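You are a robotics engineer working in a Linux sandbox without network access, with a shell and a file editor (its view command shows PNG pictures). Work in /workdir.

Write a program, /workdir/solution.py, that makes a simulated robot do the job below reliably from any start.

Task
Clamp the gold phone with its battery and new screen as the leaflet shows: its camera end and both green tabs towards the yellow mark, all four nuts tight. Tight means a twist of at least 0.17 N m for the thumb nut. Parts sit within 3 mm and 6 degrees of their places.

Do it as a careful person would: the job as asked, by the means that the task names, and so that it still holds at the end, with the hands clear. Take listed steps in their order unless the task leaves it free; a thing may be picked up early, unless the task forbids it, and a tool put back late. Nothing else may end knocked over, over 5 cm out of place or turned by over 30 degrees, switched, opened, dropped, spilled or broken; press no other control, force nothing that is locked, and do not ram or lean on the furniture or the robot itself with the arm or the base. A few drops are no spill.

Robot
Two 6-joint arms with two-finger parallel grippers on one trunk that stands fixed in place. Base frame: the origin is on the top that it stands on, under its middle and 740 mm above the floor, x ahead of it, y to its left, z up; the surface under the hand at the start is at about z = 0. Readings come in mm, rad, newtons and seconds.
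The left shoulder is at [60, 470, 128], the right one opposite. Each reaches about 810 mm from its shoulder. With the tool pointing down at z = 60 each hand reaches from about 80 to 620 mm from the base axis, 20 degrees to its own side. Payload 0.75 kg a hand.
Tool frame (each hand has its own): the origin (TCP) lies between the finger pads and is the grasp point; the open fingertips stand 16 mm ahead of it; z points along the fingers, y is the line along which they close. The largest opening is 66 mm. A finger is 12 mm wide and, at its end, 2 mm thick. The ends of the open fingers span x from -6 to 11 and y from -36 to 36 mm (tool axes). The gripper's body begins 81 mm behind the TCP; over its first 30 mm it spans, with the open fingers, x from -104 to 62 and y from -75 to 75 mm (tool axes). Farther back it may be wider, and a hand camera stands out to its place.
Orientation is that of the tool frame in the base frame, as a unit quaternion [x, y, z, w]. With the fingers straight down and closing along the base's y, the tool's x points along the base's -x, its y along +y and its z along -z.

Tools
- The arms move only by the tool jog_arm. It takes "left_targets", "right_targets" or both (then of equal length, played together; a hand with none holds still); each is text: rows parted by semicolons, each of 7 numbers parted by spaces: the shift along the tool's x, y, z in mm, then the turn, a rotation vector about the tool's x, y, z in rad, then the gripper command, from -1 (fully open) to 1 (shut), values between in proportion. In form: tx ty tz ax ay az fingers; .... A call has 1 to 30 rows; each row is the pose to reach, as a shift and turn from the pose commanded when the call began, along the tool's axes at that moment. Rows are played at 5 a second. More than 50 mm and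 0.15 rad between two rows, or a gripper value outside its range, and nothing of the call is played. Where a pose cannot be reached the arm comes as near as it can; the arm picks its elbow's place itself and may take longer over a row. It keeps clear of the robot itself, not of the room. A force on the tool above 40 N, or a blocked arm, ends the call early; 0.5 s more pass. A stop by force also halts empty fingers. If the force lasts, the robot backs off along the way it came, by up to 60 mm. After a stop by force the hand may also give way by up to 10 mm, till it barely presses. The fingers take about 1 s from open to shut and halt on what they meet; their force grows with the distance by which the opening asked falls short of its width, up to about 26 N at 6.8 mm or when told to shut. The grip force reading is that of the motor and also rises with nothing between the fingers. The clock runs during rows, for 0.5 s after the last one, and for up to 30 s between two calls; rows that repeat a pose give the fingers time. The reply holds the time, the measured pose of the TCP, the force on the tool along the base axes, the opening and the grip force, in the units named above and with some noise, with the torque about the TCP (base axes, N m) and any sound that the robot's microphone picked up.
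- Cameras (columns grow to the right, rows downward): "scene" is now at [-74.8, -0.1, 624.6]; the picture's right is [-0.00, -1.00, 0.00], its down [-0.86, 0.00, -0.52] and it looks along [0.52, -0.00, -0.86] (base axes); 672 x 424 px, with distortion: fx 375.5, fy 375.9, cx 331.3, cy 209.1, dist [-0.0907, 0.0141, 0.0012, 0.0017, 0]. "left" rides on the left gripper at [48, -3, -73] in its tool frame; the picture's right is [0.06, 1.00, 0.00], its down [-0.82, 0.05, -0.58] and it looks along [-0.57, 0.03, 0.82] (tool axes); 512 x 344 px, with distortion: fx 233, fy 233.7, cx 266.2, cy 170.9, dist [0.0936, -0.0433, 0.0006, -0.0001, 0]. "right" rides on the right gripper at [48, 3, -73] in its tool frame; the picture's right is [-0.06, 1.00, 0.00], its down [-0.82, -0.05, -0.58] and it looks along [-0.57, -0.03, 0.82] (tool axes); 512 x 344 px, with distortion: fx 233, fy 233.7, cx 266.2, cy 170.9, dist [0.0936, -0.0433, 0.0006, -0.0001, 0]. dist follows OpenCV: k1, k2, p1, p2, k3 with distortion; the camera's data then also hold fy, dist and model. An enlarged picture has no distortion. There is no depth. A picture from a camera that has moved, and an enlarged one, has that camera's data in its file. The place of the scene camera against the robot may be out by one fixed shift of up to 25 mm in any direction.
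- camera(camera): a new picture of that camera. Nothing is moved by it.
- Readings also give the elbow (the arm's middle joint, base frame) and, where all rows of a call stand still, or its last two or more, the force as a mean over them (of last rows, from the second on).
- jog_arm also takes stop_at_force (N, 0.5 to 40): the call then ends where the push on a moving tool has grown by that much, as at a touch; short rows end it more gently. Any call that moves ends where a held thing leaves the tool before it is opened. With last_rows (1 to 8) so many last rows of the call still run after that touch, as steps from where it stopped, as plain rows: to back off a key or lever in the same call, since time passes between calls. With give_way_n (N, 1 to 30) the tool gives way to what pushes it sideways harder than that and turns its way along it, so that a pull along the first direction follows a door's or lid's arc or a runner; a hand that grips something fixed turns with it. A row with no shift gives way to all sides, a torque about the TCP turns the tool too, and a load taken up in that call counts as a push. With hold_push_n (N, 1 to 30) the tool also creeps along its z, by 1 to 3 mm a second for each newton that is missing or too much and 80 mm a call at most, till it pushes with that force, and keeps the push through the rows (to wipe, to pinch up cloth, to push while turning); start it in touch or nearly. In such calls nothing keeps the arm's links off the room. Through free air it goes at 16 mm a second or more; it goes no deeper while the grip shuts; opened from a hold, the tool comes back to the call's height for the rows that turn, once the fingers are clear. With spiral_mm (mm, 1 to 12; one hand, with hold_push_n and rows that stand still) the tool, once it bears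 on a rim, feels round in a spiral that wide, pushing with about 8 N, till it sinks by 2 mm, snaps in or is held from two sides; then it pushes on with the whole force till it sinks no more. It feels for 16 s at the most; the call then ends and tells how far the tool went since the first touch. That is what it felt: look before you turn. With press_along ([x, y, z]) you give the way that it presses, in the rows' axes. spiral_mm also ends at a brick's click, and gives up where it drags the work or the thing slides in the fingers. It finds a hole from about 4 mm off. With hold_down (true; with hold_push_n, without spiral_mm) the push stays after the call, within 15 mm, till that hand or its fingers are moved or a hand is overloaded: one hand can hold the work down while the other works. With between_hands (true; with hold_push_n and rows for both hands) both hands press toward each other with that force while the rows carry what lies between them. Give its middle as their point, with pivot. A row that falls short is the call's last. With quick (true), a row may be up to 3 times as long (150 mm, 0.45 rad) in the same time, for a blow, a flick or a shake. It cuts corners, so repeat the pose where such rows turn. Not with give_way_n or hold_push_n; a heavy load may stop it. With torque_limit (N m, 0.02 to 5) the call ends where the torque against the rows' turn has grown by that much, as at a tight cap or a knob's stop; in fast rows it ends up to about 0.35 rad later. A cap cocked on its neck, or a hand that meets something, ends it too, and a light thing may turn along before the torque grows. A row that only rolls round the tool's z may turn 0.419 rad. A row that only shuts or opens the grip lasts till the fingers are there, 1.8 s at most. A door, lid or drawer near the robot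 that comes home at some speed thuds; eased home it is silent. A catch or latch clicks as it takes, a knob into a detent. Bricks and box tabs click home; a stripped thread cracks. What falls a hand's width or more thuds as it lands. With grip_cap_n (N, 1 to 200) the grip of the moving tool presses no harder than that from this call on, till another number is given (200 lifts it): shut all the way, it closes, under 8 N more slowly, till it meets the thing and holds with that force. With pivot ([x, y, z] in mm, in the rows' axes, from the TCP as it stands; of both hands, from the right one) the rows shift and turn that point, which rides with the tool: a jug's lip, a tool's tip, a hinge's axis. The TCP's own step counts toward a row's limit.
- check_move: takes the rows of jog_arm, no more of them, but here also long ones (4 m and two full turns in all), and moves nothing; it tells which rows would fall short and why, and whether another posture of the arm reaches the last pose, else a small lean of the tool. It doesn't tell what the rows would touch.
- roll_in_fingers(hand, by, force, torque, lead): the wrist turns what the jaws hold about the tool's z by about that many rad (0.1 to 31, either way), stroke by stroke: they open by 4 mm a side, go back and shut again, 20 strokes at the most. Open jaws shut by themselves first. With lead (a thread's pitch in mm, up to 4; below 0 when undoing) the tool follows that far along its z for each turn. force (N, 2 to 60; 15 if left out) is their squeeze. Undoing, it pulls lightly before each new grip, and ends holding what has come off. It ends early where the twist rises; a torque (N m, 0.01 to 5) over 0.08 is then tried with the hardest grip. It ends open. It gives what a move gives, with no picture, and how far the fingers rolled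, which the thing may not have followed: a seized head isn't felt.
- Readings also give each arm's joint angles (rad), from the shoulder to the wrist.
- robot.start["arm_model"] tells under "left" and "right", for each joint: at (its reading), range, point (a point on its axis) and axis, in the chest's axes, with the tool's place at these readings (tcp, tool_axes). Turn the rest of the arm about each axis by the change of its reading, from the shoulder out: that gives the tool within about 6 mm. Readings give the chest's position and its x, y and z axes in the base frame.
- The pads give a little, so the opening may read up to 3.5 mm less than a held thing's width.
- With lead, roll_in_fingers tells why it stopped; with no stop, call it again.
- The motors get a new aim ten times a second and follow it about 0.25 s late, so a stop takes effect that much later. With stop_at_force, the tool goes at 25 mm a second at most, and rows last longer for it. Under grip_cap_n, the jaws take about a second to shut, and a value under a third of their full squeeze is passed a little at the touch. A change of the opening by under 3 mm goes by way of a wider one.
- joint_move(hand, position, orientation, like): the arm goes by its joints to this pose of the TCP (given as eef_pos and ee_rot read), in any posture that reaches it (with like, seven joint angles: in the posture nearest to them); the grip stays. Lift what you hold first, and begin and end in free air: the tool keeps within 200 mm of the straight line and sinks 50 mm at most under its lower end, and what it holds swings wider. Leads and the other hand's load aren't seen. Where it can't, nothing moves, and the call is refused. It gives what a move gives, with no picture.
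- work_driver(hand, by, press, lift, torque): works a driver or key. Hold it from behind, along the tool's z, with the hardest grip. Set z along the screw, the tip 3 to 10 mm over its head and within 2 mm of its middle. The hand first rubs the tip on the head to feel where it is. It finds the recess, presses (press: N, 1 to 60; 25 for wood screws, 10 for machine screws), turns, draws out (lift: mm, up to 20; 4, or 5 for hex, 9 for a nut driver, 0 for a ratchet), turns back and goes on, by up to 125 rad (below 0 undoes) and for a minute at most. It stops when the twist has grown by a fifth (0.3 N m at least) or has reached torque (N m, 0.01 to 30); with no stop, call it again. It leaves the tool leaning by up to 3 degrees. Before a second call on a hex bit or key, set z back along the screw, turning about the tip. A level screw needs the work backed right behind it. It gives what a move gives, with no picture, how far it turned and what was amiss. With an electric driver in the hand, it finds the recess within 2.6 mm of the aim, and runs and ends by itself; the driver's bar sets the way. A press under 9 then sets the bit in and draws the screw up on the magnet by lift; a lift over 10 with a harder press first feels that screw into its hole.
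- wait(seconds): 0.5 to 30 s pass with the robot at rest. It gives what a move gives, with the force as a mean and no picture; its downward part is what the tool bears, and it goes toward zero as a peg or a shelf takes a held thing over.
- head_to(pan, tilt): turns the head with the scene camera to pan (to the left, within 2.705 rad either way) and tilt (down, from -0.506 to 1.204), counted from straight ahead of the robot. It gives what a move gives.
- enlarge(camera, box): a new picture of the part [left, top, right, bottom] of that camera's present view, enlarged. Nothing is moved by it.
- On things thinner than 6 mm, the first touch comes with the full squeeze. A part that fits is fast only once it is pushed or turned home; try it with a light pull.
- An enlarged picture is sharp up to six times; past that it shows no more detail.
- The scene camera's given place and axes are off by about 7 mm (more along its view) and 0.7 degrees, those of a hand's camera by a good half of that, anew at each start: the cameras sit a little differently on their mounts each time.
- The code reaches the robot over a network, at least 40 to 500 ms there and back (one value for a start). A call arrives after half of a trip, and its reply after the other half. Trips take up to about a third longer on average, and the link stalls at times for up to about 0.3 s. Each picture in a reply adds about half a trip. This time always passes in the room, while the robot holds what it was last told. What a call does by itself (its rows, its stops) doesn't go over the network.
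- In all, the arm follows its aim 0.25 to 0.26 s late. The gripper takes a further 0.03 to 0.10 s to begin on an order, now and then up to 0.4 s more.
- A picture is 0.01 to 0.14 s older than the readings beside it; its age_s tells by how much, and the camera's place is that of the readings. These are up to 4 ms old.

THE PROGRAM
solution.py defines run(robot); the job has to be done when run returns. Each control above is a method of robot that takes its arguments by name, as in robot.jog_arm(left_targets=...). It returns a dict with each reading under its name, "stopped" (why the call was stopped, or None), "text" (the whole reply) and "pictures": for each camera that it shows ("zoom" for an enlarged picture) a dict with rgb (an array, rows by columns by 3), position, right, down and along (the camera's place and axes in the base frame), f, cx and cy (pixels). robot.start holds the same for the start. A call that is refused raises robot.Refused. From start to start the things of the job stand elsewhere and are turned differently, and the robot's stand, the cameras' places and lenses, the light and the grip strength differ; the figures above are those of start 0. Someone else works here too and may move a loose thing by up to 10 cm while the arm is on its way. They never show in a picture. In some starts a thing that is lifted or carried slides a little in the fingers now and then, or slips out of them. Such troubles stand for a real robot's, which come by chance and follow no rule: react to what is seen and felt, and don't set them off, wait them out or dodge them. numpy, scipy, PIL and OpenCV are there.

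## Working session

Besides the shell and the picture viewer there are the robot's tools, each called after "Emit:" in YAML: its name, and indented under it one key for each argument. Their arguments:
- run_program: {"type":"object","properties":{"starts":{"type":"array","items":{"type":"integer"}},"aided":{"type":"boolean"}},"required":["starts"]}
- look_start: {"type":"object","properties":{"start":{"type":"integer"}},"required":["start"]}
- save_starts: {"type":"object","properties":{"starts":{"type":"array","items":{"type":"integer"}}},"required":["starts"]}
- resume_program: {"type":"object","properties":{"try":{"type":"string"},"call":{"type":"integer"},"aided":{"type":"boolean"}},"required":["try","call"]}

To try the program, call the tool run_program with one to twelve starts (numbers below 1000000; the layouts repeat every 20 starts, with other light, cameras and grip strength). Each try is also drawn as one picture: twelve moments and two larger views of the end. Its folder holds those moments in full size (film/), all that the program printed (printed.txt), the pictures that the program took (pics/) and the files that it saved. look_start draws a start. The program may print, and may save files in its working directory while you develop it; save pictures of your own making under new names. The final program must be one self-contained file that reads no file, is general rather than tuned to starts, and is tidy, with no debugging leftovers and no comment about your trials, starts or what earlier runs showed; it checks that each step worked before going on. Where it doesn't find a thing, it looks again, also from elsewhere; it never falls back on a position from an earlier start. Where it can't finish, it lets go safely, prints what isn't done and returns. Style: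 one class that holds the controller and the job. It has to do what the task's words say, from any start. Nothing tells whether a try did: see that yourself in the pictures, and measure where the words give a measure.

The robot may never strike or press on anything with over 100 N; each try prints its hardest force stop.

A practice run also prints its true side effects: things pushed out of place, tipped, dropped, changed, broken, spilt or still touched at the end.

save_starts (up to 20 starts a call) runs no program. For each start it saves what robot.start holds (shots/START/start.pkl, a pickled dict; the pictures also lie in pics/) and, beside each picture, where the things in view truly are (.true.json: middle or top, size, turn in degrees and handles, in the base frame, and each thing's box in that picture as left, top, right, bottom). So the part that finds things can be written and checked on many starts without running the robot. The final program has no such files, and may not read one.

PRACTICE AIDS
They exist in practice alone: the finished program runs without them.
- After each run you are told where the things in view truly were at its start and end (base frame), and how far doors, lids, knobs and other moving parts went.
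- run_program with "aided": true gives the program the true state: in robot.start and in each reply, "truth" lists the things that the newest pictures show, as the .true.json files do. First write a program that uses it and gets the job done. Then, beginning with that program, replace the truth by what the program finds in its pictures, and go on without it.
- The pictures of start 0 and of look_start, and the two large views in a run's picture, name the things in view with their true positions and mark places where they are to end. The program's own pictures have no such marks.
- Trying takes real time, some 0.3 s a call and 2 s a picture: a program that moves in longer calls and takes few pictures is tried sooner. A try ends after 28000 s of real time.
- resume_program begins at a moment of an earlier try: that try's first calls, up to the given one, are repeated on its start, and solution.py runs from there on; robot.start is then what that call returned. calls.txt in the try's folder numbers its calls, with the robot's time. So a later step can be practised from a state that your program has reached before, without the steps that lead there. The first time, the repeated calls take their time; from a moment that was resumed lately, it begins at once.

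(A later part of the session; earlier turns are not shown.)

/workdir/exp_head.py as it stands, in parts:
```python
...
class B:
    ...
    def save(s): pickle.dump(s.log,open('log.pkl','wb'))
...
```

Emit:
run_program:
  starts: [142,143,144,145,146,147,148,149,150,151,152,153]

```text
start 142: the program ran to its end; ended at 2413 s after 959 calls; force stops 0; side effects: none; picture: runs/035_start142/film.png
truly, at the start (base frame, mm): corner stop middle [361.0, -379.0, 22.0], turned -165.0 degrees; corner stop middle [106.0, -107.0, 14.0], turned 29.0 degrees; corner stop middle [453.0, -414.0, 14.0], turned 163.0 degrees; corner stop middle [426.0, -325.0, 22.0], turned 6.0 degrees; silicone mat middle [227.0, 361.0, 19.0], turned -90.0 degrees; blue battery middle [322.0, 206.0, 18.0], turned -90.0 degrees; gold phone body middle [227.0, 206.0, 20.0], turned -90.0 degrees; new screen middle [417.0, 206.0, 18.0], turned -90.0 degrees; foam pad middle [322.0, 361.0, 20.0], turned -90.0 degrees; pressure plate middle [503.0, 351.0, 19.0], turned 62.0 degrees; cross bar middle [378.0, -200.0, 13.0], turned 90.0 degrees; cross bar middle [559.0, -276.0, 5.0], turned -157.0 degrees; buffer ring middle [166.0, 19.0, 8.0], turned -85.0 degrees; buffer ring middle [425.0, 17.0, 13.0], turned 122.0 degrees; buffer ring middle [422.0, -177.0, 13.0], turned -58.0 degrees; buffer ring middle [225.0, -323.0, 13.0], turned 132.0 degrees
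truly, at the end (base frame, mm): corner stop middle [351.0, -60.0, 34.0], turned -90.0 degrees; corner stop middle [351.0, 63.0, 34.0], turned 0.0 degrees; corner stop middle [294.0, -60.0, 34.0], turned -180.0 degrees; corner stop middle [294.0, 63.0, 34.0], turned 90.0 degrees; silicone mat middle [323.0, 1.0, 22.0], turned 90.0 degrees; gold phone body middle [323.0, 2.0, 29.0], turned -90.0 degrees; new screen middle [323.0, 2.0, 34.0], turned -90.0 degrees; foam pad middle [323.0, 2.0, 40.0], turned 90.0 degrees; pressure plate middle [322.0, 2.0, 58.0], turned 90.0 degrees; cross bar middle [323.0, -29.0, 58.0], turned 0.0 degrees; cross bar middle [323.0, 32.0, 58.0], turned -180.0 degrees; buffer ring middle [270.0, 31.0, 68.0], turned -112.0 degrees; buffer ring middle [271.0, -29.0, 68.0], turned 147.0 degrees; thumb nut middle [270.0, 32.0, 79.0], turned -78.0 degrees; thumb nut middle [374.0, -28.0, 79.0], turned 57.0 degrees; thumb nut middle [374.0, 32.0, 79.0], turned 141.0 degrees
Trying again: the corner stop does not sit as it should.
Trying again: stopped in row 8 (left hand): the held thing left the tool; the commanded pose is now the measured one.
Trying again: stopped in row 9 (left hand): the held thing left the tool; the commanded pose is now the measured one.
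Trying again: stopped in row 8 (right hand): the held thing left the tool; the commanded pose is now the measured one.
Trying again: stopped in row 1 (right hand): the held thing left the tool; the commanded pose is now the measured one.
Trying again: the thumb nut can't be made out in its seat.
The phone is clamped and all four nuts are tight.

start 143: the program ran to its end; ended at 1701 s after 809 calls; force stops 0; side effects: none; picture: runs/035_start143/film.png
truly, at the start (base frame, mm): corner stop middle [442.0, -147.0, 22.0], turned -77.0 degrees; corner stop middle [395.0, -414.0, 13.0], turned -179.0 degrees; corner stop middle [449.0, -338.0, 22.0], turned -114.0 degrees; corner stop middle [216.0, -213.0, 22.0], turned 54.0 degrees; silicone mat middle [227.0, 361.0, 19.0], turned -90.0 degrees; blue battery middle [322.0, 206.0, 18.0], turned -90.0 degrees; gold phone body middle [227.0, 206.0, 20.0], turned -90.0 degrees; new screen middle [417.0, 206.0, 18.0], turned -90.0 degrees; foam pad middle [322.0, 361.0, 20.0], turned -90.0 degrees; pressure plate middle [489.0, 348.0, 19.0], turned -70.0 degrees; cross bar middle [278.0, -342.0, 13.0], turned 82.0 degrees; cross bar middle [349.0, -176.0, 13.0], turned -70.0 degrees; buffer ring middle [218.0, 22.0, 13.0], turned 124.0 degrees; buffer ring middle [119.0, -208.0, 5.0], turned 87.0 degrees; buffer ring middle [170.0, -195.0, 9.0], turned 109.0 degrees; buffer ring middle [124.0, -83.0, 5.0], turned 113.0 degrees
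truly, at the end (base frame, mm): corner stop middle [350.0, 62.0, 34.0], turned 1.0 degrees; corner stop middle [294.0, 62.0, 34.0], turned 90.0 degrees; corner stop middle [294.0, -60.0, 34.0], turned -180.0 degrees; corner stop middle [350.0, -61.0, 34.0], turned -90.0 degrees; silicone mat middle [322.0, 1.0, 22.0], turned -90.0 degrees; gold phone body middle [322.0, 1.0, 29.0], turned -90.0 degrees; new screen middle [322.0, 1.0, 34.0], turned -90.0 degrees; foam pad middle [322.0, 1.0, 40.0], turned -90.0 degrees; pressure plate middle [323.0, 0.0, 58.0], turned -90.0 degrees; cross bar middle [322.0, -29.0, 58.0], turned 0.0 degrees; cross bar middle [323.0, 31.0, 58.0], turned 180.0 degrees; buffer ring middle [375.0, 30.0, 68.0], turned -71.0 degrees; buffer ring middle [375.0, -30.0, 68.0], turned -153.0 degrees; buffer ring middle [270.0, 32.0, 68.0], turned -54.0 degrees; thumb nut middle [270.0, -29.0, 79.0], turned 94.0 degrees; thumb nut middle [374.0, -29.0, 79.0], turned -34.0 degrees
Trying again: the corner stop is not where it was.
Trying again: the pressure plate does not sit as it should.
Trying again: stopped in row 9 (right hand): the held thing left the tool; the commanded pose is now the measured one.
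Trying again: a pose is out of reach.
The phone is clamped and all four nuts are tight.

start 144: the program ran to its end; ended at 2152 s after 880 calls; force stops 0; side effects: none; picture: runs/035_start144/film.png
truly, at the start (base frame, mm): corner stop middle [187.0, -341.0, 14.0], turned -163.0 degrees; corner stop middle [371.0, -284.0, 22.0], turned 65.0 degrees; corner stop middle [500.0, -300.0, 22.0], turned -65.0 degrees; corner stop middle [567.0, -255.0, 14.0], turned -18.0 degrees; silicone mat middle [277.0, 411.0, 19.0], turned -90.0 degrees; blue battery middle [372.0, 256.0, 18.0], turned -90.0 degrees; gold phone body middle [277.0, 256.0, 20.0], turned -90.0 degrees; new screen middle [467.0, 256.0, 18.0], turned -90.0 degrees; foam pad middle [372.0, 411.0, 20.0], turned -90.0 degrees; pressure plate middle [534.0, 456.0, 19.0], turned 83.0 degrees; cross bar middle [199.0, -203.0, 9.0], turned 109.0 degrees; cross bar middle [492.0, -194.0, 13.0], turned -90.0 degrees; buffer ring middle [164.0, 94.0, 5.0], turned 6.0 degrees; buffer ring middle [403.0, -372.0, 5.0], turned 36.0 degrees; buffer ring middle [415.0, -176.0, 13.0], turned 31.0 degrees; buffer ring middle [247.0, -56.0, 13.0], turned -62.0 degrees
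truly, at the end (base frame, mm): corner stop middle [344.0, 112.0, 34.0], turned 90.0 degrees; corner stop middle [344.0, -10.0, 34.0], turned 180.0 degrees; corner stop middle [400.0, -10.0, 34.0], turned -90.0 degrees; corner stop middle [401.0, 112.0, 34.0], turned 0.0 degrees; silicone mat middle [372.0, 52.0, 22.0], turned -90.0 degrees; gold phone body middle [372.0, 51.0, 29.0], turned -90.0 degrees; new screen middle [372.0, 52.0, 34.0], turned -90.0 degrees; foam pad middle [372.0, 51.0, 40.0], turned -90.0 degrees; pressure plate middle [372.0, 50.0, 58.0], turned 90.0 degrees; cross bar middle [372.0, 21.0, 58.0], turned 0.0 degrees; cross bar middle [373.0, 81.0, 58.0], turned 0.0 degrees; buffer ring middle [320.0, 21.0, 68.0], turned 18.0 degrees; buffer ring middle [321.0, 82.0, 68.0], turned 43.0 degrees; buffer ring middle [425.0, 80.0, 68.0], turned 89.0 degrees; buffer ring middle [424.0, 22.0, 68.0], turned -46.0 degrees; thumb nut middle [320.0, 81.0, 79.0], turned 88.0 degrees
The phone is clamped and all four nuts are tight.

start 145: the program ran to its end; ended at 2087 s after 875 calls; force stops 0; side effects: none; picture: runs/035_start145/film.png
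truly, at the start (base frame, mm): corner stop middle [181.0, 117.0, 14.0], turned 108.0 degrees; corner stop middle [187.0, 54.0, 14.0], turned 62.0 degrees; corner stop middle [112.0, -13.0, 14.0], turned 15.0 degrees; corner stop middle [274.0, -328.0, 22.0], turned -170.0 degrees; silicone mat middle [277.0, 411.0, 19.0], turned -90.0 degrees; blue battery middle [372.0, 256.0, 18.0], turned -90.0 degrees; gold phone body middle [277.0, 256.0, 20.0], turned -90.0 degrees; new screen middle [467.0, 256.0, 18.0], turned -90.0 degrees; foam pad middle [372.0, 411.0, 20.0], turned -90.0 degrees; pressure plate middle [493.0, 475.0, 26.0], turned 91.0 degrees; cross bar middle [434.0, -375.0, 10.0], turned -108.0 degrees; cross bar middle [467.0, -239.0, 13.0], turned 143.0 degrees; buffer ring middle [446.0, -163.0, 13.0], turned 174.0 degrees; buffer ring middle [258.0, 6.0, 13.0], turned 94.0 degrees; buffer ring middle [432.0, -93.0, 13.0], turned -106.0 degrees; buffer ring middle [193.0, -151.0, 5.0], turned -151.0 degrees
truly, at the end (base frame, mm): corner stop middle [344.0, 112.0, 34.0], turned 90.0 degrees; corner stop middle [400.0, 112.0, 34.0], turned 0.0 degrees; corner stop middle [400.0, -10.0, 34.0], turned -90.0 degrees; corner stop middle [344.0, -10.0, 34.0], turned -180.0 degrees; silicone mat middle [372.0, 52.0, 22.0], turned 90.0 degrees; gold phone body middle [373.0, 52.0, 29.0], turned -90.0 degrees; new screen middle [371.0, 51.0, 34.0], turned -90.0 degrees; foam pad middle [372.0, 51.0, 40.0], turned 90.0 degrees; pressure plate middle [371.0, 51.0, 58.0], turned 90.0 degrees; cross bar middle [373.0, 21.0, 58.0], turned 0.0 degrees; cross bar middle [371.0, 81.0, 58.0], turned 1.0 degrees; buffer ring middle [425.0, 21.0, 68.0], turned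 -180.0 degrees; buffer ring middle [320.0, 20.0, 68.0], turned 34.0 degrees; buffer ring middle [320.0, 81.0, 68.0], turned -98.0 degrees; buffer ring middle [424.0, 82.0, 68.0], turned -111.0 degrees; thumb nut middle [424.0, 81.0, 79.0], turned 100.0 degrees
Trying again: the corner stop does not sit as it should.
Trying again: the corner stop is not where it was.
Trying again: stopped in row 10 (left hand): the held thing left the tool; the commanded pose is now the measured one.
Trying again: the battery is not where it was.
Trying again: stopped in row 4 (right hand): the held thing left the tool; the commanded pose is now the measured one.
Trying again: stopped in row 9 (right hand): the held thing left the tool; the commanded pose is now the measured one.
The phone is clamped and all four nuts are tight.

start 146: the program ran to its end; ended at 1901 s after 923 calls; force stops 0; side effects: none; picture: runs/035_start146/film.png
truly, at the start (base frame, mm): corner stop middle [167.0, -29.0, 14.0], turned 94.0 degrees; corner stop middle [183.0, -219.0, 14.0], turned 86.0 degrees; corner stop middle [541.0, -182.0, 14.0], turned -118.0 degrees; corner stop middle [430.0, -288.0, 22.0], turned 70.0 degrees; silicone mat middle [277.0, 411.0, 19.0], turned -90.0 degrees; blue battery middle [372.0, 256.0, 18.0], turned -90.0 degrees; gold phone body middle [277.0, 256.0, 20.0], turned -90.0 degrees; new screen middle [467.0, 256.0, 18.0], turned -90.0 degrees; foam pad middle [372.0, 411.0, 20.0], turned -90.0 degrees; pressure plate middle [546.0, 449.0, 18.0], turned -87.0 degrees; cross bar middle [407.0, -157.0, 13.0], turned 23.0 degrees; cross bar middle [492.0, -194.0, 13.0], turned -90.0 degrees; buffer ring middle [273.0, -330.0, 13.0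], turned 79.0 degrees; buffer ring middle [237.0, 90.0, 13.0], turned 73.0 degrees; buffer ring middle [485.0, -63.0, 13.0], turned -169.0 degrees; buffer ring middle [314.0, -79.0, 13.0], turned -153.0 degrees
truly, at the end (base frame, mm): corner stop middle [402.0, -12.0, 34.0], turned -90.0 degrees; corner stop middle [402.0, 110.0, 34.0], turned -1.0 degrees; corner stop middle [346.0, 110.0, 34.0], turned 90.0 degrees; corner stop middle [345.0, -12.0, 34.0], turned 180.0 degrees; silicone mat middle [373.0, 50.0, 22.0], turned -90.0 degrees; gold phone body middle [374.0, 49.0, 29.0], turned -90.0 degrees; new screen middle [373.0, 49.0, 34.0], turned -90.0 degrees; foam pad middle [374.0, 48.0, 40.0], turned 90.0 degrees; pressure plate middle [374.0, 50.0, 58.0], turned -90.0 degrees; cross bar middle [374.0, 20.0, 58.0], turned 0.0 degrees; cross bar middle [373.0, 80.0, 58.0], turned 0.0 degrees; buffer ring middle [322.0, 79.0, 68.0], turned 64.0 degrees; buffer ring middle [426.0, 79.0, 68.0], turned -137.0 degrees; buffer ring middle [426.0, 19.0, 68.0], turned -166.0 degrees; buffer ring middle [322.0, 19.0, 68.0], turned 73.0 degrees; thumb nut middle [322.0, 19.0, 79.0], turned -178.0 degrees
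Trying again: stopped in row 16 (left hand): the held thing left the tool; the commanded pose is now the measured one.
Trying again: stopped in row 1 (left hand): the held thing left the tool; the commanded pose is now the measured one.
Trying again: the pressure plate has turned too far in the fingers.
Trying again: a pose is out of reach.
Trying again: stopped in row 10 (left hand): the held thing left the tool; the commanded pose is now the measured one.
Trying again: the buffer ring has turned too far in the fingers.
The phone is clamped and all four nuts are tight.

start 147: the program ran to its end; ended at 1819 s after 819 calls; force stops 0; side effects: none; picture: runs/035_start147/film.png
truly, at the start (base frame, mm): corner stop middle [372.0, -388.0, 14.0], turned 144.0 degrees; corner stop middle [318.0, -78.0, 22.0], turned -177.0 degrees; corner stop middle [272.0, 92.0, 22.0], turned -94.0 degrees; corner stop middle [583.0, -282.0, 14.0], turned 119.0 degrees; silicone mat middle [277.0, 411.0, 19.0], turned -90.0 degrees; blue battery middle [372.0, 256.0, 18.0], turned -90.0 degrees; gold phone body middle [277.0, 256.0, 20.0], turned -90.0 degrees; new screen middle [467.0, 256.0, 18.0], turned -90.0 degrees; foam pad middle [372.0, 411.0, 20.0], turned -90.0 degrees; pressure plate middle [520.0, 389.0, 22.0], turned 102.0 degrees; cross bar middle [245.0, -108.0, 13.0], turned -116.0 degrees; cross bar middle [486.0, -123.0, 13.0], turned 86.0 degrees; buffer ring middle [212.0, 170.0, 5.0], turned -117.0 degrees; buffer ring middle [320.0, -392.0, 5.0], turned 37.0 degrees; buffer ring middle [469.0, 71.0, 13.0], turned 176.0 degrees; buffer ring middle [563.0, -198.0, 5.0], turned -164.0 degrees
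truly, at the end (base frame, mm): corner stop middle [345.0, 111.0, 34.0], turned 90.0 degrees; corner stop middle [401.0, -11.0, 34.0], turned -90.0 degrees; corner stop middle [401.0, 111.0, 34.0], turned 0.0 degrees; corner stop middle [344.0, -11.0, 34.0], turned 180.0 degrees; silicone mat middle [372.0, 51.0, 22.0], turned -90.0 degrees; gold phone body middle [372.0, 50.0, 29.0], turned -90.0 degrees; new screen middle [373.0, 51.0, 34.0], turned -90.0 degrees; foam pad middle [373.0, 51.0, 40.0], turned -90.0 degrees; pressure plate middle [373.0, 49.0, 58.0], turned 90.0 degrees; cross bar middle [373.0, 20.0, 58.0], turned 179.0 degrees; cross bar middle [372.0, 80.0, 58.0], turned 180.0 degrees; buffer ring middle [320.0, 20.0, 68.0], turned -166.0 degrees; buffer ring middle [424.0, 20.0, 68.0], turned 23.0 degrees; buffer ring middle [424.0, 80.0, 68.0], turned -49.0 degrees; buffer ring middle [320.0, 81.0, 68.0], turned -97.0 degrees; thumb nut middle [321.0, 20.0, 79.0], turned -14.0 degrees
The phone is clamped and all four nuts are tight.

start 148: the program ran to its end; ended at 5120 s after 2135 calls; force stops 0; side effects: none; picture: runs/035_start148/film.png
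truly, at the start (base frame, mm): corner stop middle [211.0, -3.0, 14.0], turned -98.0 degrees; corner stop middle [140.0, -61.0, 14.0], turned -49.0 degrees; corner stop middle [198.0, -282.0, 14.0], turned -79.0 degrees; corner stop middle [497.0, -85.0, 22.0], turned 71.0 degrees; silicone mat middle [277.0, 361.0, 19.0], turned -90.0 degrees; blue battery middle [372.0, 206.0, 18.0], turned -90.0 degrees; gold phone body middle [277.0, 206.0, 20.0], turned -90.0 degrees; new screen middle [467.0, 206.0, 18.0], turned -90.0 degrees; foam pad middle [372.0, 361.0, 20.0], turned -90.0 degrees; pressure plate middle [514.0, 373.0, 25.0], turned 29.0 degrees; cross bar middle [246.0, -448.0, 5.0], turned 146.0 degrees; cross bar middle [516.0, -294.0, 13.0], turned -102.0 degrees; buffer ring middle [319.0, -269.0, 13.0], turned 146.0 degrees; buffer ring middle [194.0, 90.0, 5.0], turned -115.0 degrees; buffer ring middle [221.0, -116.0, 9.0], turned -153.0 degrees; buffer ring middle [375.0, -197.0, 13.0], turned 106.0 degrees
truly, at the end (base frame, mm): corner stop middle [401.0, 60.0, 34.0], turned 1.0 degrees; corner stop middle [402.0, -62.0, 34.0], turned -90.0 degrees; corner stop middle [345.0, -62.0, 34.0], turned 180.0 degrees; corner stop middle [345.0, 60.0, 34.0], turned 90.0 degrees; silicone mat middle [373.0, -1.0, 22.0], turned -90.0 degrees; gold phone body middle [373.0, -1.0, 29.0], turned -89.0 degrees; new screen middle [373.0, -2.0, 34.0], turned -89.0 degrees; foam pad middle [373.0, -2.0, 40.0], turned -89.0 degrees; pressure plate middle [373.0, -2.0, 58.0], turned -89.0 degrees; cross bar middle [373.0, -31.0, 58.0], turned 0.0 degrees; cross bar middle [373.0, 29.0, 58.0], turned -180.0 degrees; buffer ring middle [321.0, -31.0, 68.0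], turned 174.0 degrees; buffer ring middle [426.0, 29.0, 68.0], turned -85.0 degrees; buffer ring middle [425.0, -31.0, 68.0], turned 115.0 degrees; thumb nut middle [321.0, -31.0, 79.0], turned 111.0 degrees; thumb nut middle [425.0, -31.0, 79.0], turned -61.0 degrees
Trying again: the thumb nut is not where it was.
Trying again: stopped in row 2 (left hand): the held thing left the tool; the commanded pose is now the measured one.
Giving up: Setback: the thumb nut could not be put on.
Not done: put on a thumb nut, tighten a thumb nut, tighten a thumb nut, tighten a thumb nut, tighten a thumb nut.

start 149: the program ran to its end; ended at 2312 s after 1023 calls; force stops 0; side effects: none; picture: runs/035_start149/film.png
truly, at the start (base frame, mm): corner stop middle [488.0, 2.0, 22.0], turned -137.0 degrees; corner stop middle [536.0, -382.0, 14.0], turned 65.0 degrees; corner stop middle [233.0, -23.0, 22.0], turned 69.0 degrees; corner stop middle [150.0, -9.0, 14.0], turned 172.0 degrees; silicone mat middle [277.0, 411.0, 19.0], turned -90.0 degrees; blue battery middle [372.0, 256.0, 18.0], turned -90.0 degrees; gold phone body middle [277.0, 256.0, 20.0], turned -90.0 degrees; new screen middle [467.0, 256.0, 18.0], turned -90.0 degrees; foam pad middle [372.0, 411.0, 20.0], turned -90.0 degrees; pressure plate middle [494.0, 400.0, 28.0], turned 16.0 degrees; cross bar middle [266.0, -372.0, 10.0], turned -91.0 degrees; cross bar middle [622.0, -254.0, 5.0], turned 131.0 degrees; buffer ring middle [480.0, -47.0, 13.0], turned 88.0 degrees; buffer ring middle [255.0, 122.0, 13.0], turned 60.0 degrees; buffer ring middle [219.0, -303.0, 9.0], turned 82.0 degrees; buffer ring middle [120.0, -144.0, 5.0], turned 71.0 degrees
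truly, at the end (base frame, mm): corner stop middle [345.0, 112.0, 34.0], turned 90.0 degrees; corner stop middle [401.0, 112.0, 34.0], turned 1.0 degrees; corner stop middle [401.0, -11.0, 34.0], turned -89.0 degrees; corner stop middle [344.0, -11.0, 34.0], turned 179.0 degrees; silicone mat middle [373.0, 51.0, 22.0], turned -90.0 degrees; gold phone body middle [373.0, 50.0, 29.0], turned -90.0 degrees; new screen middle [372.0, 50.0, 34.0], turned -90.0 degrees; foam pad middle [373.0, 50.0, 40.0], turned -90.0 degrees; pressure plate middle [373.0, 50.0, 58.0], turned -91.0 degrees; cross bar middle [372.0, 21.0, 58.0], turned 0.0 degrees; cross bar middle [373.0, 81.0, 58.0], turned 180.0 degrees; buffer ring middle [424.0, 21.0, 68.0], turned 88.0 degrees; buffer ring middle [321.0, 81.0, 68.0], turned -56.0 degrees; buffer ring middle [425.0, 80.0, 68.0], turned 113.0 degrees; thumb nut middle [321.0, 81.0, 79.0], turned 38.0 degrees; thumb nut middle [425.0, 20.0, 79.0], turned 139.0 degrees
Trying again: the corner stop is not where it was.
Trying again: the pressure plate does not go in.
Trying again: stopped in row 11 (left hand): the held thing left the tool; the commanded pose is now the measured one.
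Trying again: no cross bar lies where it can be gripped.
Trying again: no cross bar lies where it can be gripped.
Trying again: no cross bar lies where it can be gripped.
Trying again: stopped in row 5 (right hand): the held thing left the tool; the commanded pose is now the measured one.
The phone is clamped and all four nuts are tight.

start 150: the program ran to its end; ended at 1864 s after 805 calls; force stops 0; side effects: none; picture: runs/035_start150/film.png
truly, at the start (base frame, mm): corner stop middle [240.0, -49.0, 22.0], turned -140.0 degrees; corner stop middle [428.0, -326.0, 22.0], turned 33.0 degrees; corner stop middle [119.0, -317.0, 14.0], turned -119.0 degrees; corner stop middle [477.0, -392.0, 14.0], turned -52.0 degrees; silicone mat middle [277.0, 411.0, 19.0], turned -90.0 degrees; blue battery middle [372.0, 256.0, 18.0], turned -90.0 degrees; gold phone body middle [277.0, 256.0, 20.0], turned -90.0 degrees; new screen middle [467.0, 256.0, 18.0], turned -90.0 degrees; foam pad middle [372.0, 411.0, 20.0], turned -90.0 degrees; pressure plate middle [552.0, 392.0, 19.0], turned 23.0 degrees; cross bar middle [442.0, -194.0, 13.0], turned -90.0 degrees; cross bar middle [540.0, -235.0, 11.0], turned -174.0 degrees; buffer ring middle [325.0, -221.0, 13.0], turned 142.0 degrees; buffer ring middle [186.0, -167.0, 5.0], turned 144.0 degrees; buffer ring middle [219.0, -363.0, 5.0], turned -55.0 degrees; buffer ring middle [337.0, -123.0, 13.0], turned 137.0 degrees
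truly, at the end (base frame, mm): corner stop middle [344.0, -11.0, 34.0], turned -180.0 degrees; corner stop middle [400.0, -11.0, 34.0], turned -90.0 degrees; corner stop middle [344.0, 112.0, 34.0], turned 90.0 degrees; corner stop middle [401.0, 112.0, 34.0], turned 0.0 degrees; silicone mat middle [372.0, 51.0, 22.0], turned -90.0 degrees; gold phone body middle [373.0, 51.0, 29.0], turned -90.0 degrees; foam pad middle [373.0, 51.0, 40.0], turned -90.0 degrees; pressure plate middle [372.0, 51.0, 58.0], turned -90.0 degrees; cross bar middle [372.0, 81.0, 58.0], turned 0.0 degrees; cross bar middle [372.0, 21.0, 58.0], turned 180.0 degrees; buffer ring middle [320.0, 80.0, 68.0], turned -176.0 degrees; buffer ring middle [425.0, 80.0, 68.0], turned -155.0 degrees; buffer ring middle [423.0, 20.0, 68.0], turned 139.0 degrees; thumb nut middle [424.0, 80.0, 79.0], turned 137.0 degrees; thumb nut middle [424.0, 20.0, 79.0], turned -81.0 degrees; thumb nut middle [320.0, 80.0, 79.0], turned -38.0 degrees
The phone is clamped and all four nuts are tight.

start 151: the program ran to its end; ended at 3002 s after 1024 calls; force stops 0; side effects: none; picture: runs/035_start151/film.png
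truly, at the start (base frame, mm): corner stop middle [190.0, 172.0, 14.0], turned -65.0 degrees; corner stop middle [365.0, -317.0, 22.0], turned 27.0 degrees; corner stop middle [489.0, -121.0, 22.0], turned -53.0 degrees; corner stop middle [65.0, -251.0, 14.0], turned -3.0 degrees; silicone mat middle [277.0, 411.0, 19.0], turned -90.0 degrees; blue battery middle [372.0, 256.0, 18.0], turned -90.0 degrees; gold phone body middle [277.0, 256.0, 20.0], turned -90.0 degrees; new screen middle [467.0, 256.0, 18.0], turned -90.0 degrees; foam pad middle [372.0, 411.0, 20.0], turned -90.0 degrees; pressure plate middle [550.0, 403.0, 19.0], turned 27.0 degrees; cross bar middle [442.0, -194.0, 13.0], turned -90.0 degrees; cross bar middle [501.0, -251.0, 13.0], turned -100.0 degrees; buffer ring middle [312.0, -377.0, 5.0], turned 130.0 degrees; buffer ring middle [312.0, -208.0, 13.0], turned 39.0 degrees; buffer ring middle [606.0, -196.0, 5.0], turned 32.0 degrees; buffer ring middle [94.0, -13.0, 5.0], turned -68.0 degrees
truly, at the end (base frame, mm): corner stop middle [400.0, 112.0, 34.0], turned -1.0 degrees; corner stop middle [344.0, -10.0, 34.0], turned 180.0 degrees; corner stop middle [344.0, 112.0, 34.0], turned 90.0 degrees; corner stop middle [400.0, -10.0, 34.0], turned -90.0 degrees; silicone mat middle [372.0, 51.0, 22.0], turned -90.0 degrees; gold phone body middle [372.0, 51.0, 29.0], turned -90.0 degrees; foam pad middle [372.0, 52.0, 40.0], turned -90.0 degrees; pressure plate middle [372.0, 51.0, 58.0], turned -90.0 degrees; cross bar middle [373.0, 82.0, 58.0], turned 0.0 degrees; cross bar middle [373.0, 21.0, 58.0], turned 179.0 degrees; buffer ring middle [424.0, 20.0, 68.0], turned 52.0 degrees; buffer ring middle [321.0, 81.0, 68.0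], turned -168.0 degrees; thumb nut middle [53.0, -28.0, 12.0], turned -9.0 degrees; thumb nut middle [320.0, 21.0, 79.0], turned 151.0 degrees; thumb nut middle [424.0, 21.0, 79.0], turned 100.0 degrees; thumb nut middle [424.0, 81.0, 79.0], turned -122.0 degrees
Trying again: stopped in row 5 (left hand): the held thing left the tool; the commanded pose is now the measured one.
Trying again: stopped in row 8 (left hand): the held thing left the tool; the commanded pose is now the measured one.
Trying again: the hand does not get to the thumb nut.
Trying again: the hand does not get to the thumb nut.
Trying again: the hand does not get to the thumb nut.
Trying again: the hand does not get to the thumb nut.
Trying again: the hand does not get to the thumb nut.
Trying again: the hand does not get to the thumb nut.
Trying again: the hand does not get to the thumb nut.
Trying again: the hand does not get to the thumb nut.
Trying again: the hand does not get to the thumb nut.
Trying again: the hand does not get to the thumb nut.
Trying again: the hand does not get to the thumb nut.
Trying again: the hand does not get to the thumb nut.
Trying again: the hand does not get to the thumb nut.
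Trying again: the hand does not get to the thumb nut.
Trying again: the hand does not get to the thumb nut.
Trying again: the hand does not get to the thumb nut.
Trying again: the hand does not get to the thumb nut.
Trying again: the hand does not get to the thumb nut.
Trying again: the hand does not get to the thumb nut.
Trying again: the hand does not get to the thumb nut.
Trying again: the hand does not get to the thumb nut.
Trying again: the hand does not get to the thumb nut.
Giving up: Setback: the thumb nut could not be put on.
Not done: put on a thumb nut, tighten a thumb nut, tighten a thumb nut, tighten a thumb nut, tighten a thumb nut.

start 152: the program ran to its end; ended at 1679 s after 794 calls; force stops 0; side effects: none; picture: runs/035_start152/film.png
truly, at the start (base frame, mm): corner stop middle [344.0, -272.0, 22.0], turned 1.0 degrees; corner stop middle [217.0, -367.0, 13.0], turned -101.0 degrees; corner stop middle [312.0, -215.0, 22.0], turned 25.0 degrees; corner stop middle [233.0, -252.0, 22.0], turned 148.0 degrees; silicone mat middle [277.0, 411.0, 19.0], turned -90.0 degrees; blue battery middle [372.0, 256.0, 18.0], turned -90.0 degrees; gold phone body middle [277.0, 256.0, 20.0], turned -90.0 degrees; new screen middle [467.0, 256.0, 18.0], turned -90.0 degrees; foam pad middle [372.0, 411.0, 20.0], turned -90.0 degrees; pressure plate middle [518.0, 484.0, 23.0], turned 74.0 degrees; cross bar middle [442.0, -194.0, 13.0], turned -90.0 degrees; cross bar middle [482.0, -302.0, 13.0], turned -158.0 degrees; buffer ring middle [462.0, -81.0, 13.0], turned -95.0 degrees; buffer ring middle [576.0, -238.0, 5.0], turned 156.0 degrees; buffer ring middle [240.0, -389.0, 5.0], turned -52.0 degrees; buffer ring middle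 [301.0, -327.0, 13.0], turned 94.0 degrees
truly, at the end (base frame, mm): corner stop middle [400.0, -11.0, 34.0], turned -90.0 degrees; corner stop middle [344.0, 112.0, 34.0], turned 90.0 degrees; corner stop middle [401.0, 112.0, 34.0], turned 1.0 degrees; corner stop middle [344.0, -10.0, 34.0], turned 180.0 degrees; silicone mat middle [372.0, 51.0, 22.0], turned -90.0 degrees; gold phone body middle [372.0, 50.0, 29.0], turned -90.0 degrees; new screen middle [373.0, 50.0, 34.0], turned -90.0 degrees; foam pad middle [373.0, 50.0, 40.0], turned -90.0 degrees; pressure plate middle [372.0, 50.0, 58.0], turned 90.0 degrees; cross bar middle [372.0, 81.0, 58.0], turned 0.0 degrees; cross bar middle [372.0, 21.0, 58.0], turned 0.0 degrees; buffer ring middle [424.0, 20.0, 68.0], turned -96.0 degrees; buffer ring middle [425.0, 81.0, 68.0], turned 163.0 degrees; buffer ring middle [320.0, 21.0, 68.0], turned -123.0 degrees; buffer ring middle [321.0, 81.0, 68.0], turned 154.0 degrees; thumb nut middle [424.0, 21.0, 79.0], turned -91.0 degrees
The phone is clamped and all four nuts are tight.

start 153: the program ran to its end; ended at 1665 s after 788 calls; force stops 0; side effects: none; picture: runs/035_start153/film.png
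truly, at the start (base frame, mm): corner stop middle [473.0, -77.0, 22.0], turned 176.0 degrees; corner stop middle [369.0, -224.0, 22.0], turned -169.0 degrees; corner stop middle [295.0, -99.0, 22.0], turned 76.0 degrees; corner stop middle [77.0, -253.0, 14.0], turned 51.0 degrees; silicone mat middle [277.0, 411.0, 19.0], turned -90.0 degrees; blue battery middle [372.0, 256.0, 18.0], turned -90.0 degrees; gold phone body middle [277.0, 256.0, 20.0], turned -90.0 degrees; new screen middle [467.0, 256.0, 18.0], turned -90.0 degrees; foam pad middle [372.0, 411.0, 20.0], turned -90.0 degrees; pressure plate middle [502.0, 464.0, 26.0], turned -164.0 degrees; cross bar middle [262.0, -355.0, 11.0], turned -112.0 degrees; cross bar middle [492.0, -194.0, 13.0], turned -90.0 degrees; buffer ring middle [190.0, 91.0, 5.0], turned -93.0 degrees; buffer ring middle [562.0, -229.0, 5.0], turned -69.0 degrees; buffer ring middle [147.0, -163.0, 5.0], turned -133.0 degrees; buffer ring middle [472.0, -323.0, 13.0], turned -108.0 degrees
truly, at the end (base frame, mm): corner stop middle [401.0, 111.0, 34.0], turned 0.0 degrees; corner stop middle [345.0, -11.0, 34.0], turned 180.0 degrees; corner stop middle [401.0, -11.0, 34.0], turned -90.0 degrees; corner stop middle [344.0, 112.0, 34.0], turned 90.0 degrees; silicone mat middle [372.0, 50.0, 22.0], turned -90.0 degrees; gold phone body middle [373.0, 50.0, 29.0], turned -90.0 degrees; new screen middle [373.0, 50.0, 34.0], turned -90.0 degrees; foam pad middle [373.0, 49.0, 40.0], turned -90.0 degrees; pressure plate middle [373.0, 49.0, 58.0], turned 90.0 degrees; cross bar middle [373.0, 20.0, 58.0], turned 0.0 degrees; cross bar middle [373.0, 80.0, 58.0], turned -180.0 degrees; buffer ring middle [320.0, 21.0,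 68.0], turned -81.0 degrees; buffer ring middle [321.0, 81.0, 68.0], turned -112.0 degrees; buffer ring middle [425.0, 80.0, 68.0], turned -85.0 degrees; buffer ring middle [424.0, 20.0, 68.0], turned -75.0 degrees; thumb nut middle [321.0, 80.0, 79.0], turned 39.0 degrees
The phone is clamped and all four nuts are tight.
```

```bash
cd /workdir; ls runs/035_start148 runs/035_start151; for s in 142 143 144 145 146 147 148 149 150 151 152 153; do echo $s $(stat -c %y runs/035_start$s/film.png | cut -c12-19) $(ls runs/035_start$s/pics | wc -l); done; nproc; uptime; cat tmp/v1.py; sed -n '800,900p' runs/035_start148/calls.txt | cut -c1-110
```

```text
runs/035_start148:
calls.txt
film
film.png
pics
printed.txt
solution.py

runs/035_start151:
calls.txt
film
film.png
pics
printed.txt
solution.py
142 00:00:00 546
143 00:00:00 478
144 00:00:00 482
145 00:00:00 516
146 00:00:00 528
147 00:00:00 454
148 00:00:00 1078
149 00:00:00 578
150 00:00:00 460
151 00:00:00 572
152 00:00:00 454
153 00:00:00 450
2
 18:18:38 up 22:29,  0 users,  load average: 0.00, 0.02, 0.00
from dev import *
import sys
d=sys.argv[1]; lo,hi=int(sys.argv[2]),int(sys.argv[3]); cols=int(sys.argv[4]) if len(sys.argv)>4 else 5
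w=1280//cols
fs=[x for x in sorted(glob.glob(d+'/pics/*.png'),key=lambda x:int(x.split('/')[-1].split('_')[0]))]
ims=[]
for f in fs:
    n=int(f.split('/')[-1].split('_')[0])
    if lo<=n<=hi:
        im=np.array(Image.open(f).convert('RGB')); s=min(w/im.shape[1],w*.8/im.shape[0])
        im=cv2.resize(im,None,fx=s,fy=s,interpolation=cv2.INTER_AREA); cv2.putText(im,str(n),(2,14),0,.5,(255,255,0),1); ims.append(im)
grid(ims,cols)
800 1840.2 s jog_arm
801 1840.4 s enlarge
802 1842.5 s jog_arm
803 1844.0 s jog_arm
804 1847.9 s jog_arm
805 1852.0 s jog_arm
806 1852.2 s enlarge
807 1854.1 s jog_arm
808 1858.5 s jog_arm
809 1862.6 s jog_arm
810 1862.8 s enlarge
811 1864.7 s jog_arm
812 1868.7 s jog_arm
813 1872.8 s jog_arm
814 1873.0 s enlarge
815 1875.1 s jog_arm
816 1876.6 s jog_arm
817 1881.8 s jog_arm
818 1886.3 s jog_arm
819 1886.5 s enlarge
820 1888.4 s jog_arm
821 1892.3 s jog_arm
822 1896.7 s jog_arm
823 1896.9 s enlarge
824 1899.1 s jog_arm
825 1903.0 s jog_arm
826 1907.3 s jog_arm
827 1907.5 s enlarge
828 1909.4 s jog_arm
829 1913.3 s jog_arm
830 1917.4 s jog_arm
831 1917.7 s enlarge
832 1919.4 s jog_arm
833 1923.3 s jog_arm
834 1927.4 s jog_arm
835 1927.6 s enlarge
836 1929.8 s jog_arm
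837 1933.7 s jog_arm
838 1937.8 s jog_arm
839 1938.0 s enlarge
840 1939.9 s jog_arm
841 1943.8 s jog_arm
842 1948.0 s jog_arm
843 1948.2 s enlarge
844 1950.1 s jog_arm
845 1954.0 s jog_arm
846 1958.1 s jog_arm
847 1958.3 s enlarge
848 1959.0 s enlarge
849 1962.1 s jog_arm
850 1964.2 s jog_arm
851 1964.4 s enlarge
852 1968.3 s jog_arm
853 1969.8 s jog_arm
854 1974.6 s jog_arm
855 1978.7 s jog_arm
856 1978.9 s enlarge
857 1980.8 s jog_arm
858 1984.9 s jog_arm
859 1989.1 s jog_arm
860 1989.3 s enlarge
861 1991.4 s jog_arm
862 1995.3 s jog_arm
863 1999.5 s jog_arm
864 1999.7 s enlarge
865 2001.4 s jog_arm
866 2005.3 s jog_arm
867 2009.4 s jog_arm
868 2009.6 s enlarge
869 2011.6 s jog_arm
870 2015.5 s jog_arm
871 2019.6 s jog_arm
872 2019.8 s enlarge
873 2021.5 s jog_arm
874 2025.4 s jog_arm
875 2029.7 s jog_arm
876 2029.9 s enlarge
877 2031.7 s jog_arm
878 2035.6 s jog_arm
879 2039.9 s jog_arm
880 2040.1 s enlarge
881 2042.0 s jog_arm
882 2046.0 s jog_arm
883 2050.1 s jog_arm
884 2050.3 s enlarge
885 2052.2 s jog_arm
886 2056.2 s jog_arm
887 2060.3 s jog_arm
888 2060.5 s enlarge
889 2062.3 s jog_arm
890 2066.3 s jog_arm
891 2070.4 s jog_arm
892 2070.6 s enlarge
893 2072.3 s jog_arm
894 2076.2 s jog_arm
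895 2080.3 s jog_arm
896 2080.5 s enlarge
897 2082.6 s jog_arm
898 2086.4 s jog_arm
899 2090.8 s jog_arm
900 2091.0 s enlarge
```

View /workdir/runs/035_start148/film.png

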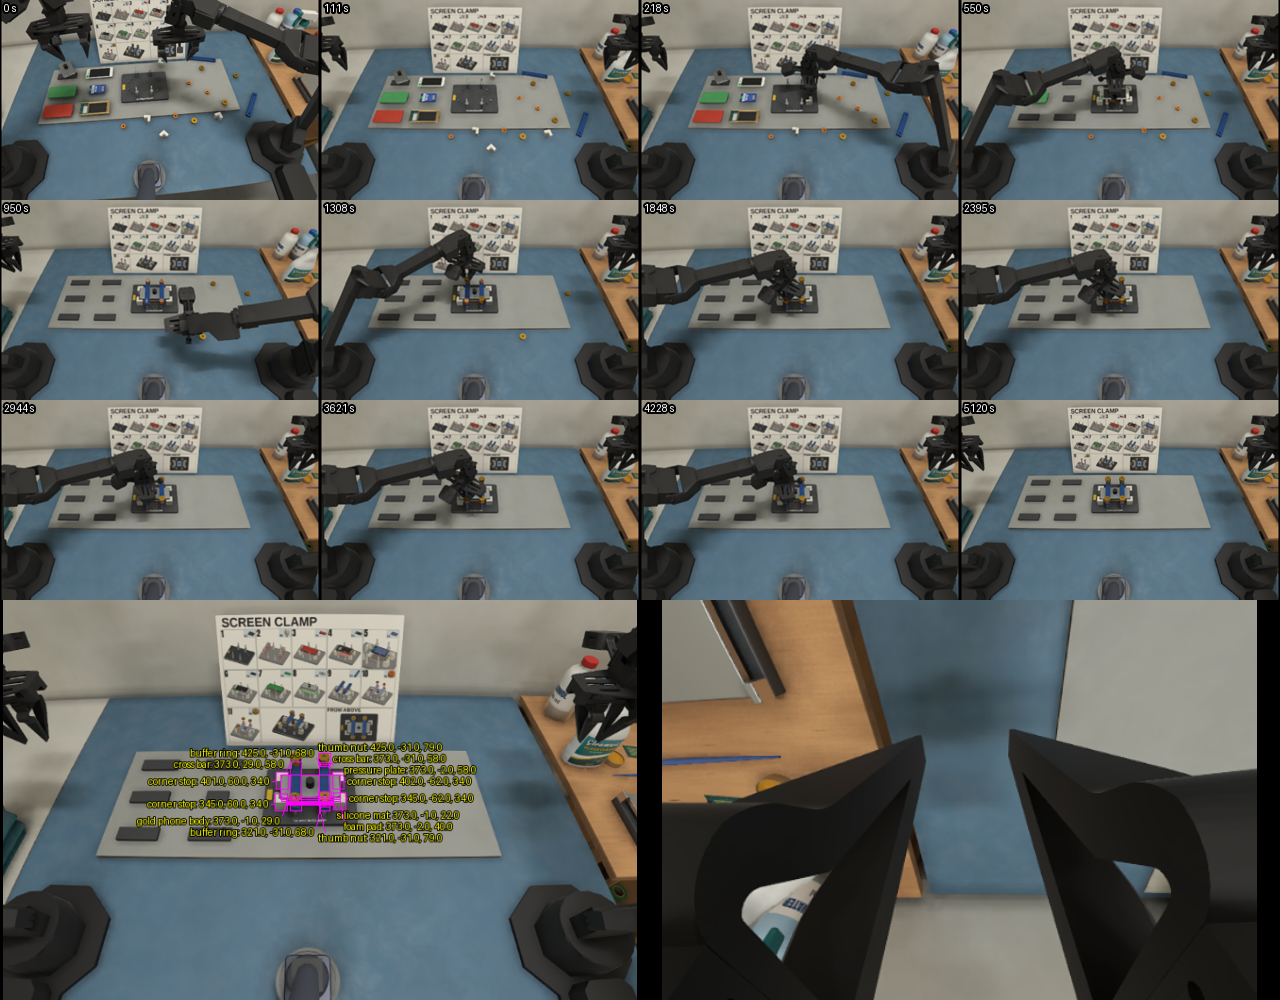

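```bash
cd /workdir && sed -n '735,800p' runs/035_start148/calls.txt | awk '{printf "%s:%s(%s) ", $1,$4,$2}'; echo; python3 -m tmp.v1 runs/035_start148 745 856 7; cp tmp/a.png tmp/b.png; python3 - <<'E'
from PIL import Image
Image.open('/workdir/runs/035_start151/film.png').crop((0,400,1280,1000)).save('/workdir/tmp/a.png')
E
```

```text
735:jog_arm(1674.4) 736:jog_arm(1678.3) 737:jog_arm(1682.4) 738:enlarge(1682.6) 739:jog_arm(1684.4) 740:jog_arm(1690.7) 741:jog_arm(1694.9) 742:enlarge(1695.1) 743:jog_arm(1697.3) 744:jog_arm(1698.6) 745:jog_arm(1702.5) 746:jog_arm(1706.8) 747:enlarge(1707.0) 748:jog_arm(1709.0) 749:jog_arm(1712.9) 750:jog_arm(1717.0) 751:enlarge(1717.2) 752:jog_arm(1719.1) 753:jog_arm(1723.8) 754:jog_arm(1728.1) 755:enlarge(1728.4) 756:jog_arm(1730.5) 757:jog_arm(1732.0) 758:jog_arm(1735.9) 759:jog_arm(1740.4) 760:enlarge(1740.6) 761:jog_arm(1742.5) 762:jog_arm(1746.4) 763:jog_arm(1750.5) 764:enlarge(1750.8) 765:jog_arm(1752.7) 766:jog_arm(1756.6) 767:jog_arm(1760.7) 768:enlarge(1760.9) 769:jog_arm(1762.6) 770:jog_arm(1766.5) 771:jog_arm(1770.6) 772:enlarge(1770.9) 773:jog_arm(1773.0) 774:jog_arm(1776.9) 775:jog_arm(1781.1) 776:enlarge(1781.3) 777:jog_arm(1783.2) 778:jog_arm(1787.2) 779:jog_arm(1791.3) 780:enlarge(1791.5) 781:enlarge(1792.1) 782:jog_arm(1795.1) 783:jog_arm(1797.3) 784:enlarge(1797.5) 785:jog_arm(1801.0) 786:jog_arm(1803.8) 787:jog_arm(1806.1) 788:jog_arm(1807.4) 789:jog_arm(1811.3) 790:jog_arm(1815.5) 791:enlarge(1815.7) 792:jog_arm(1817.7) 793:jog_arm(1821.6) 794:jog_arm(1826.1) 795:enlarge(1826.3) 796:jog_arm(1828.3) 797:jog_arm(1830.6) 798:jog_arm(1832.1) 799:jog_arm(1836.1) 800:jog_arm(1840.2) 
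```

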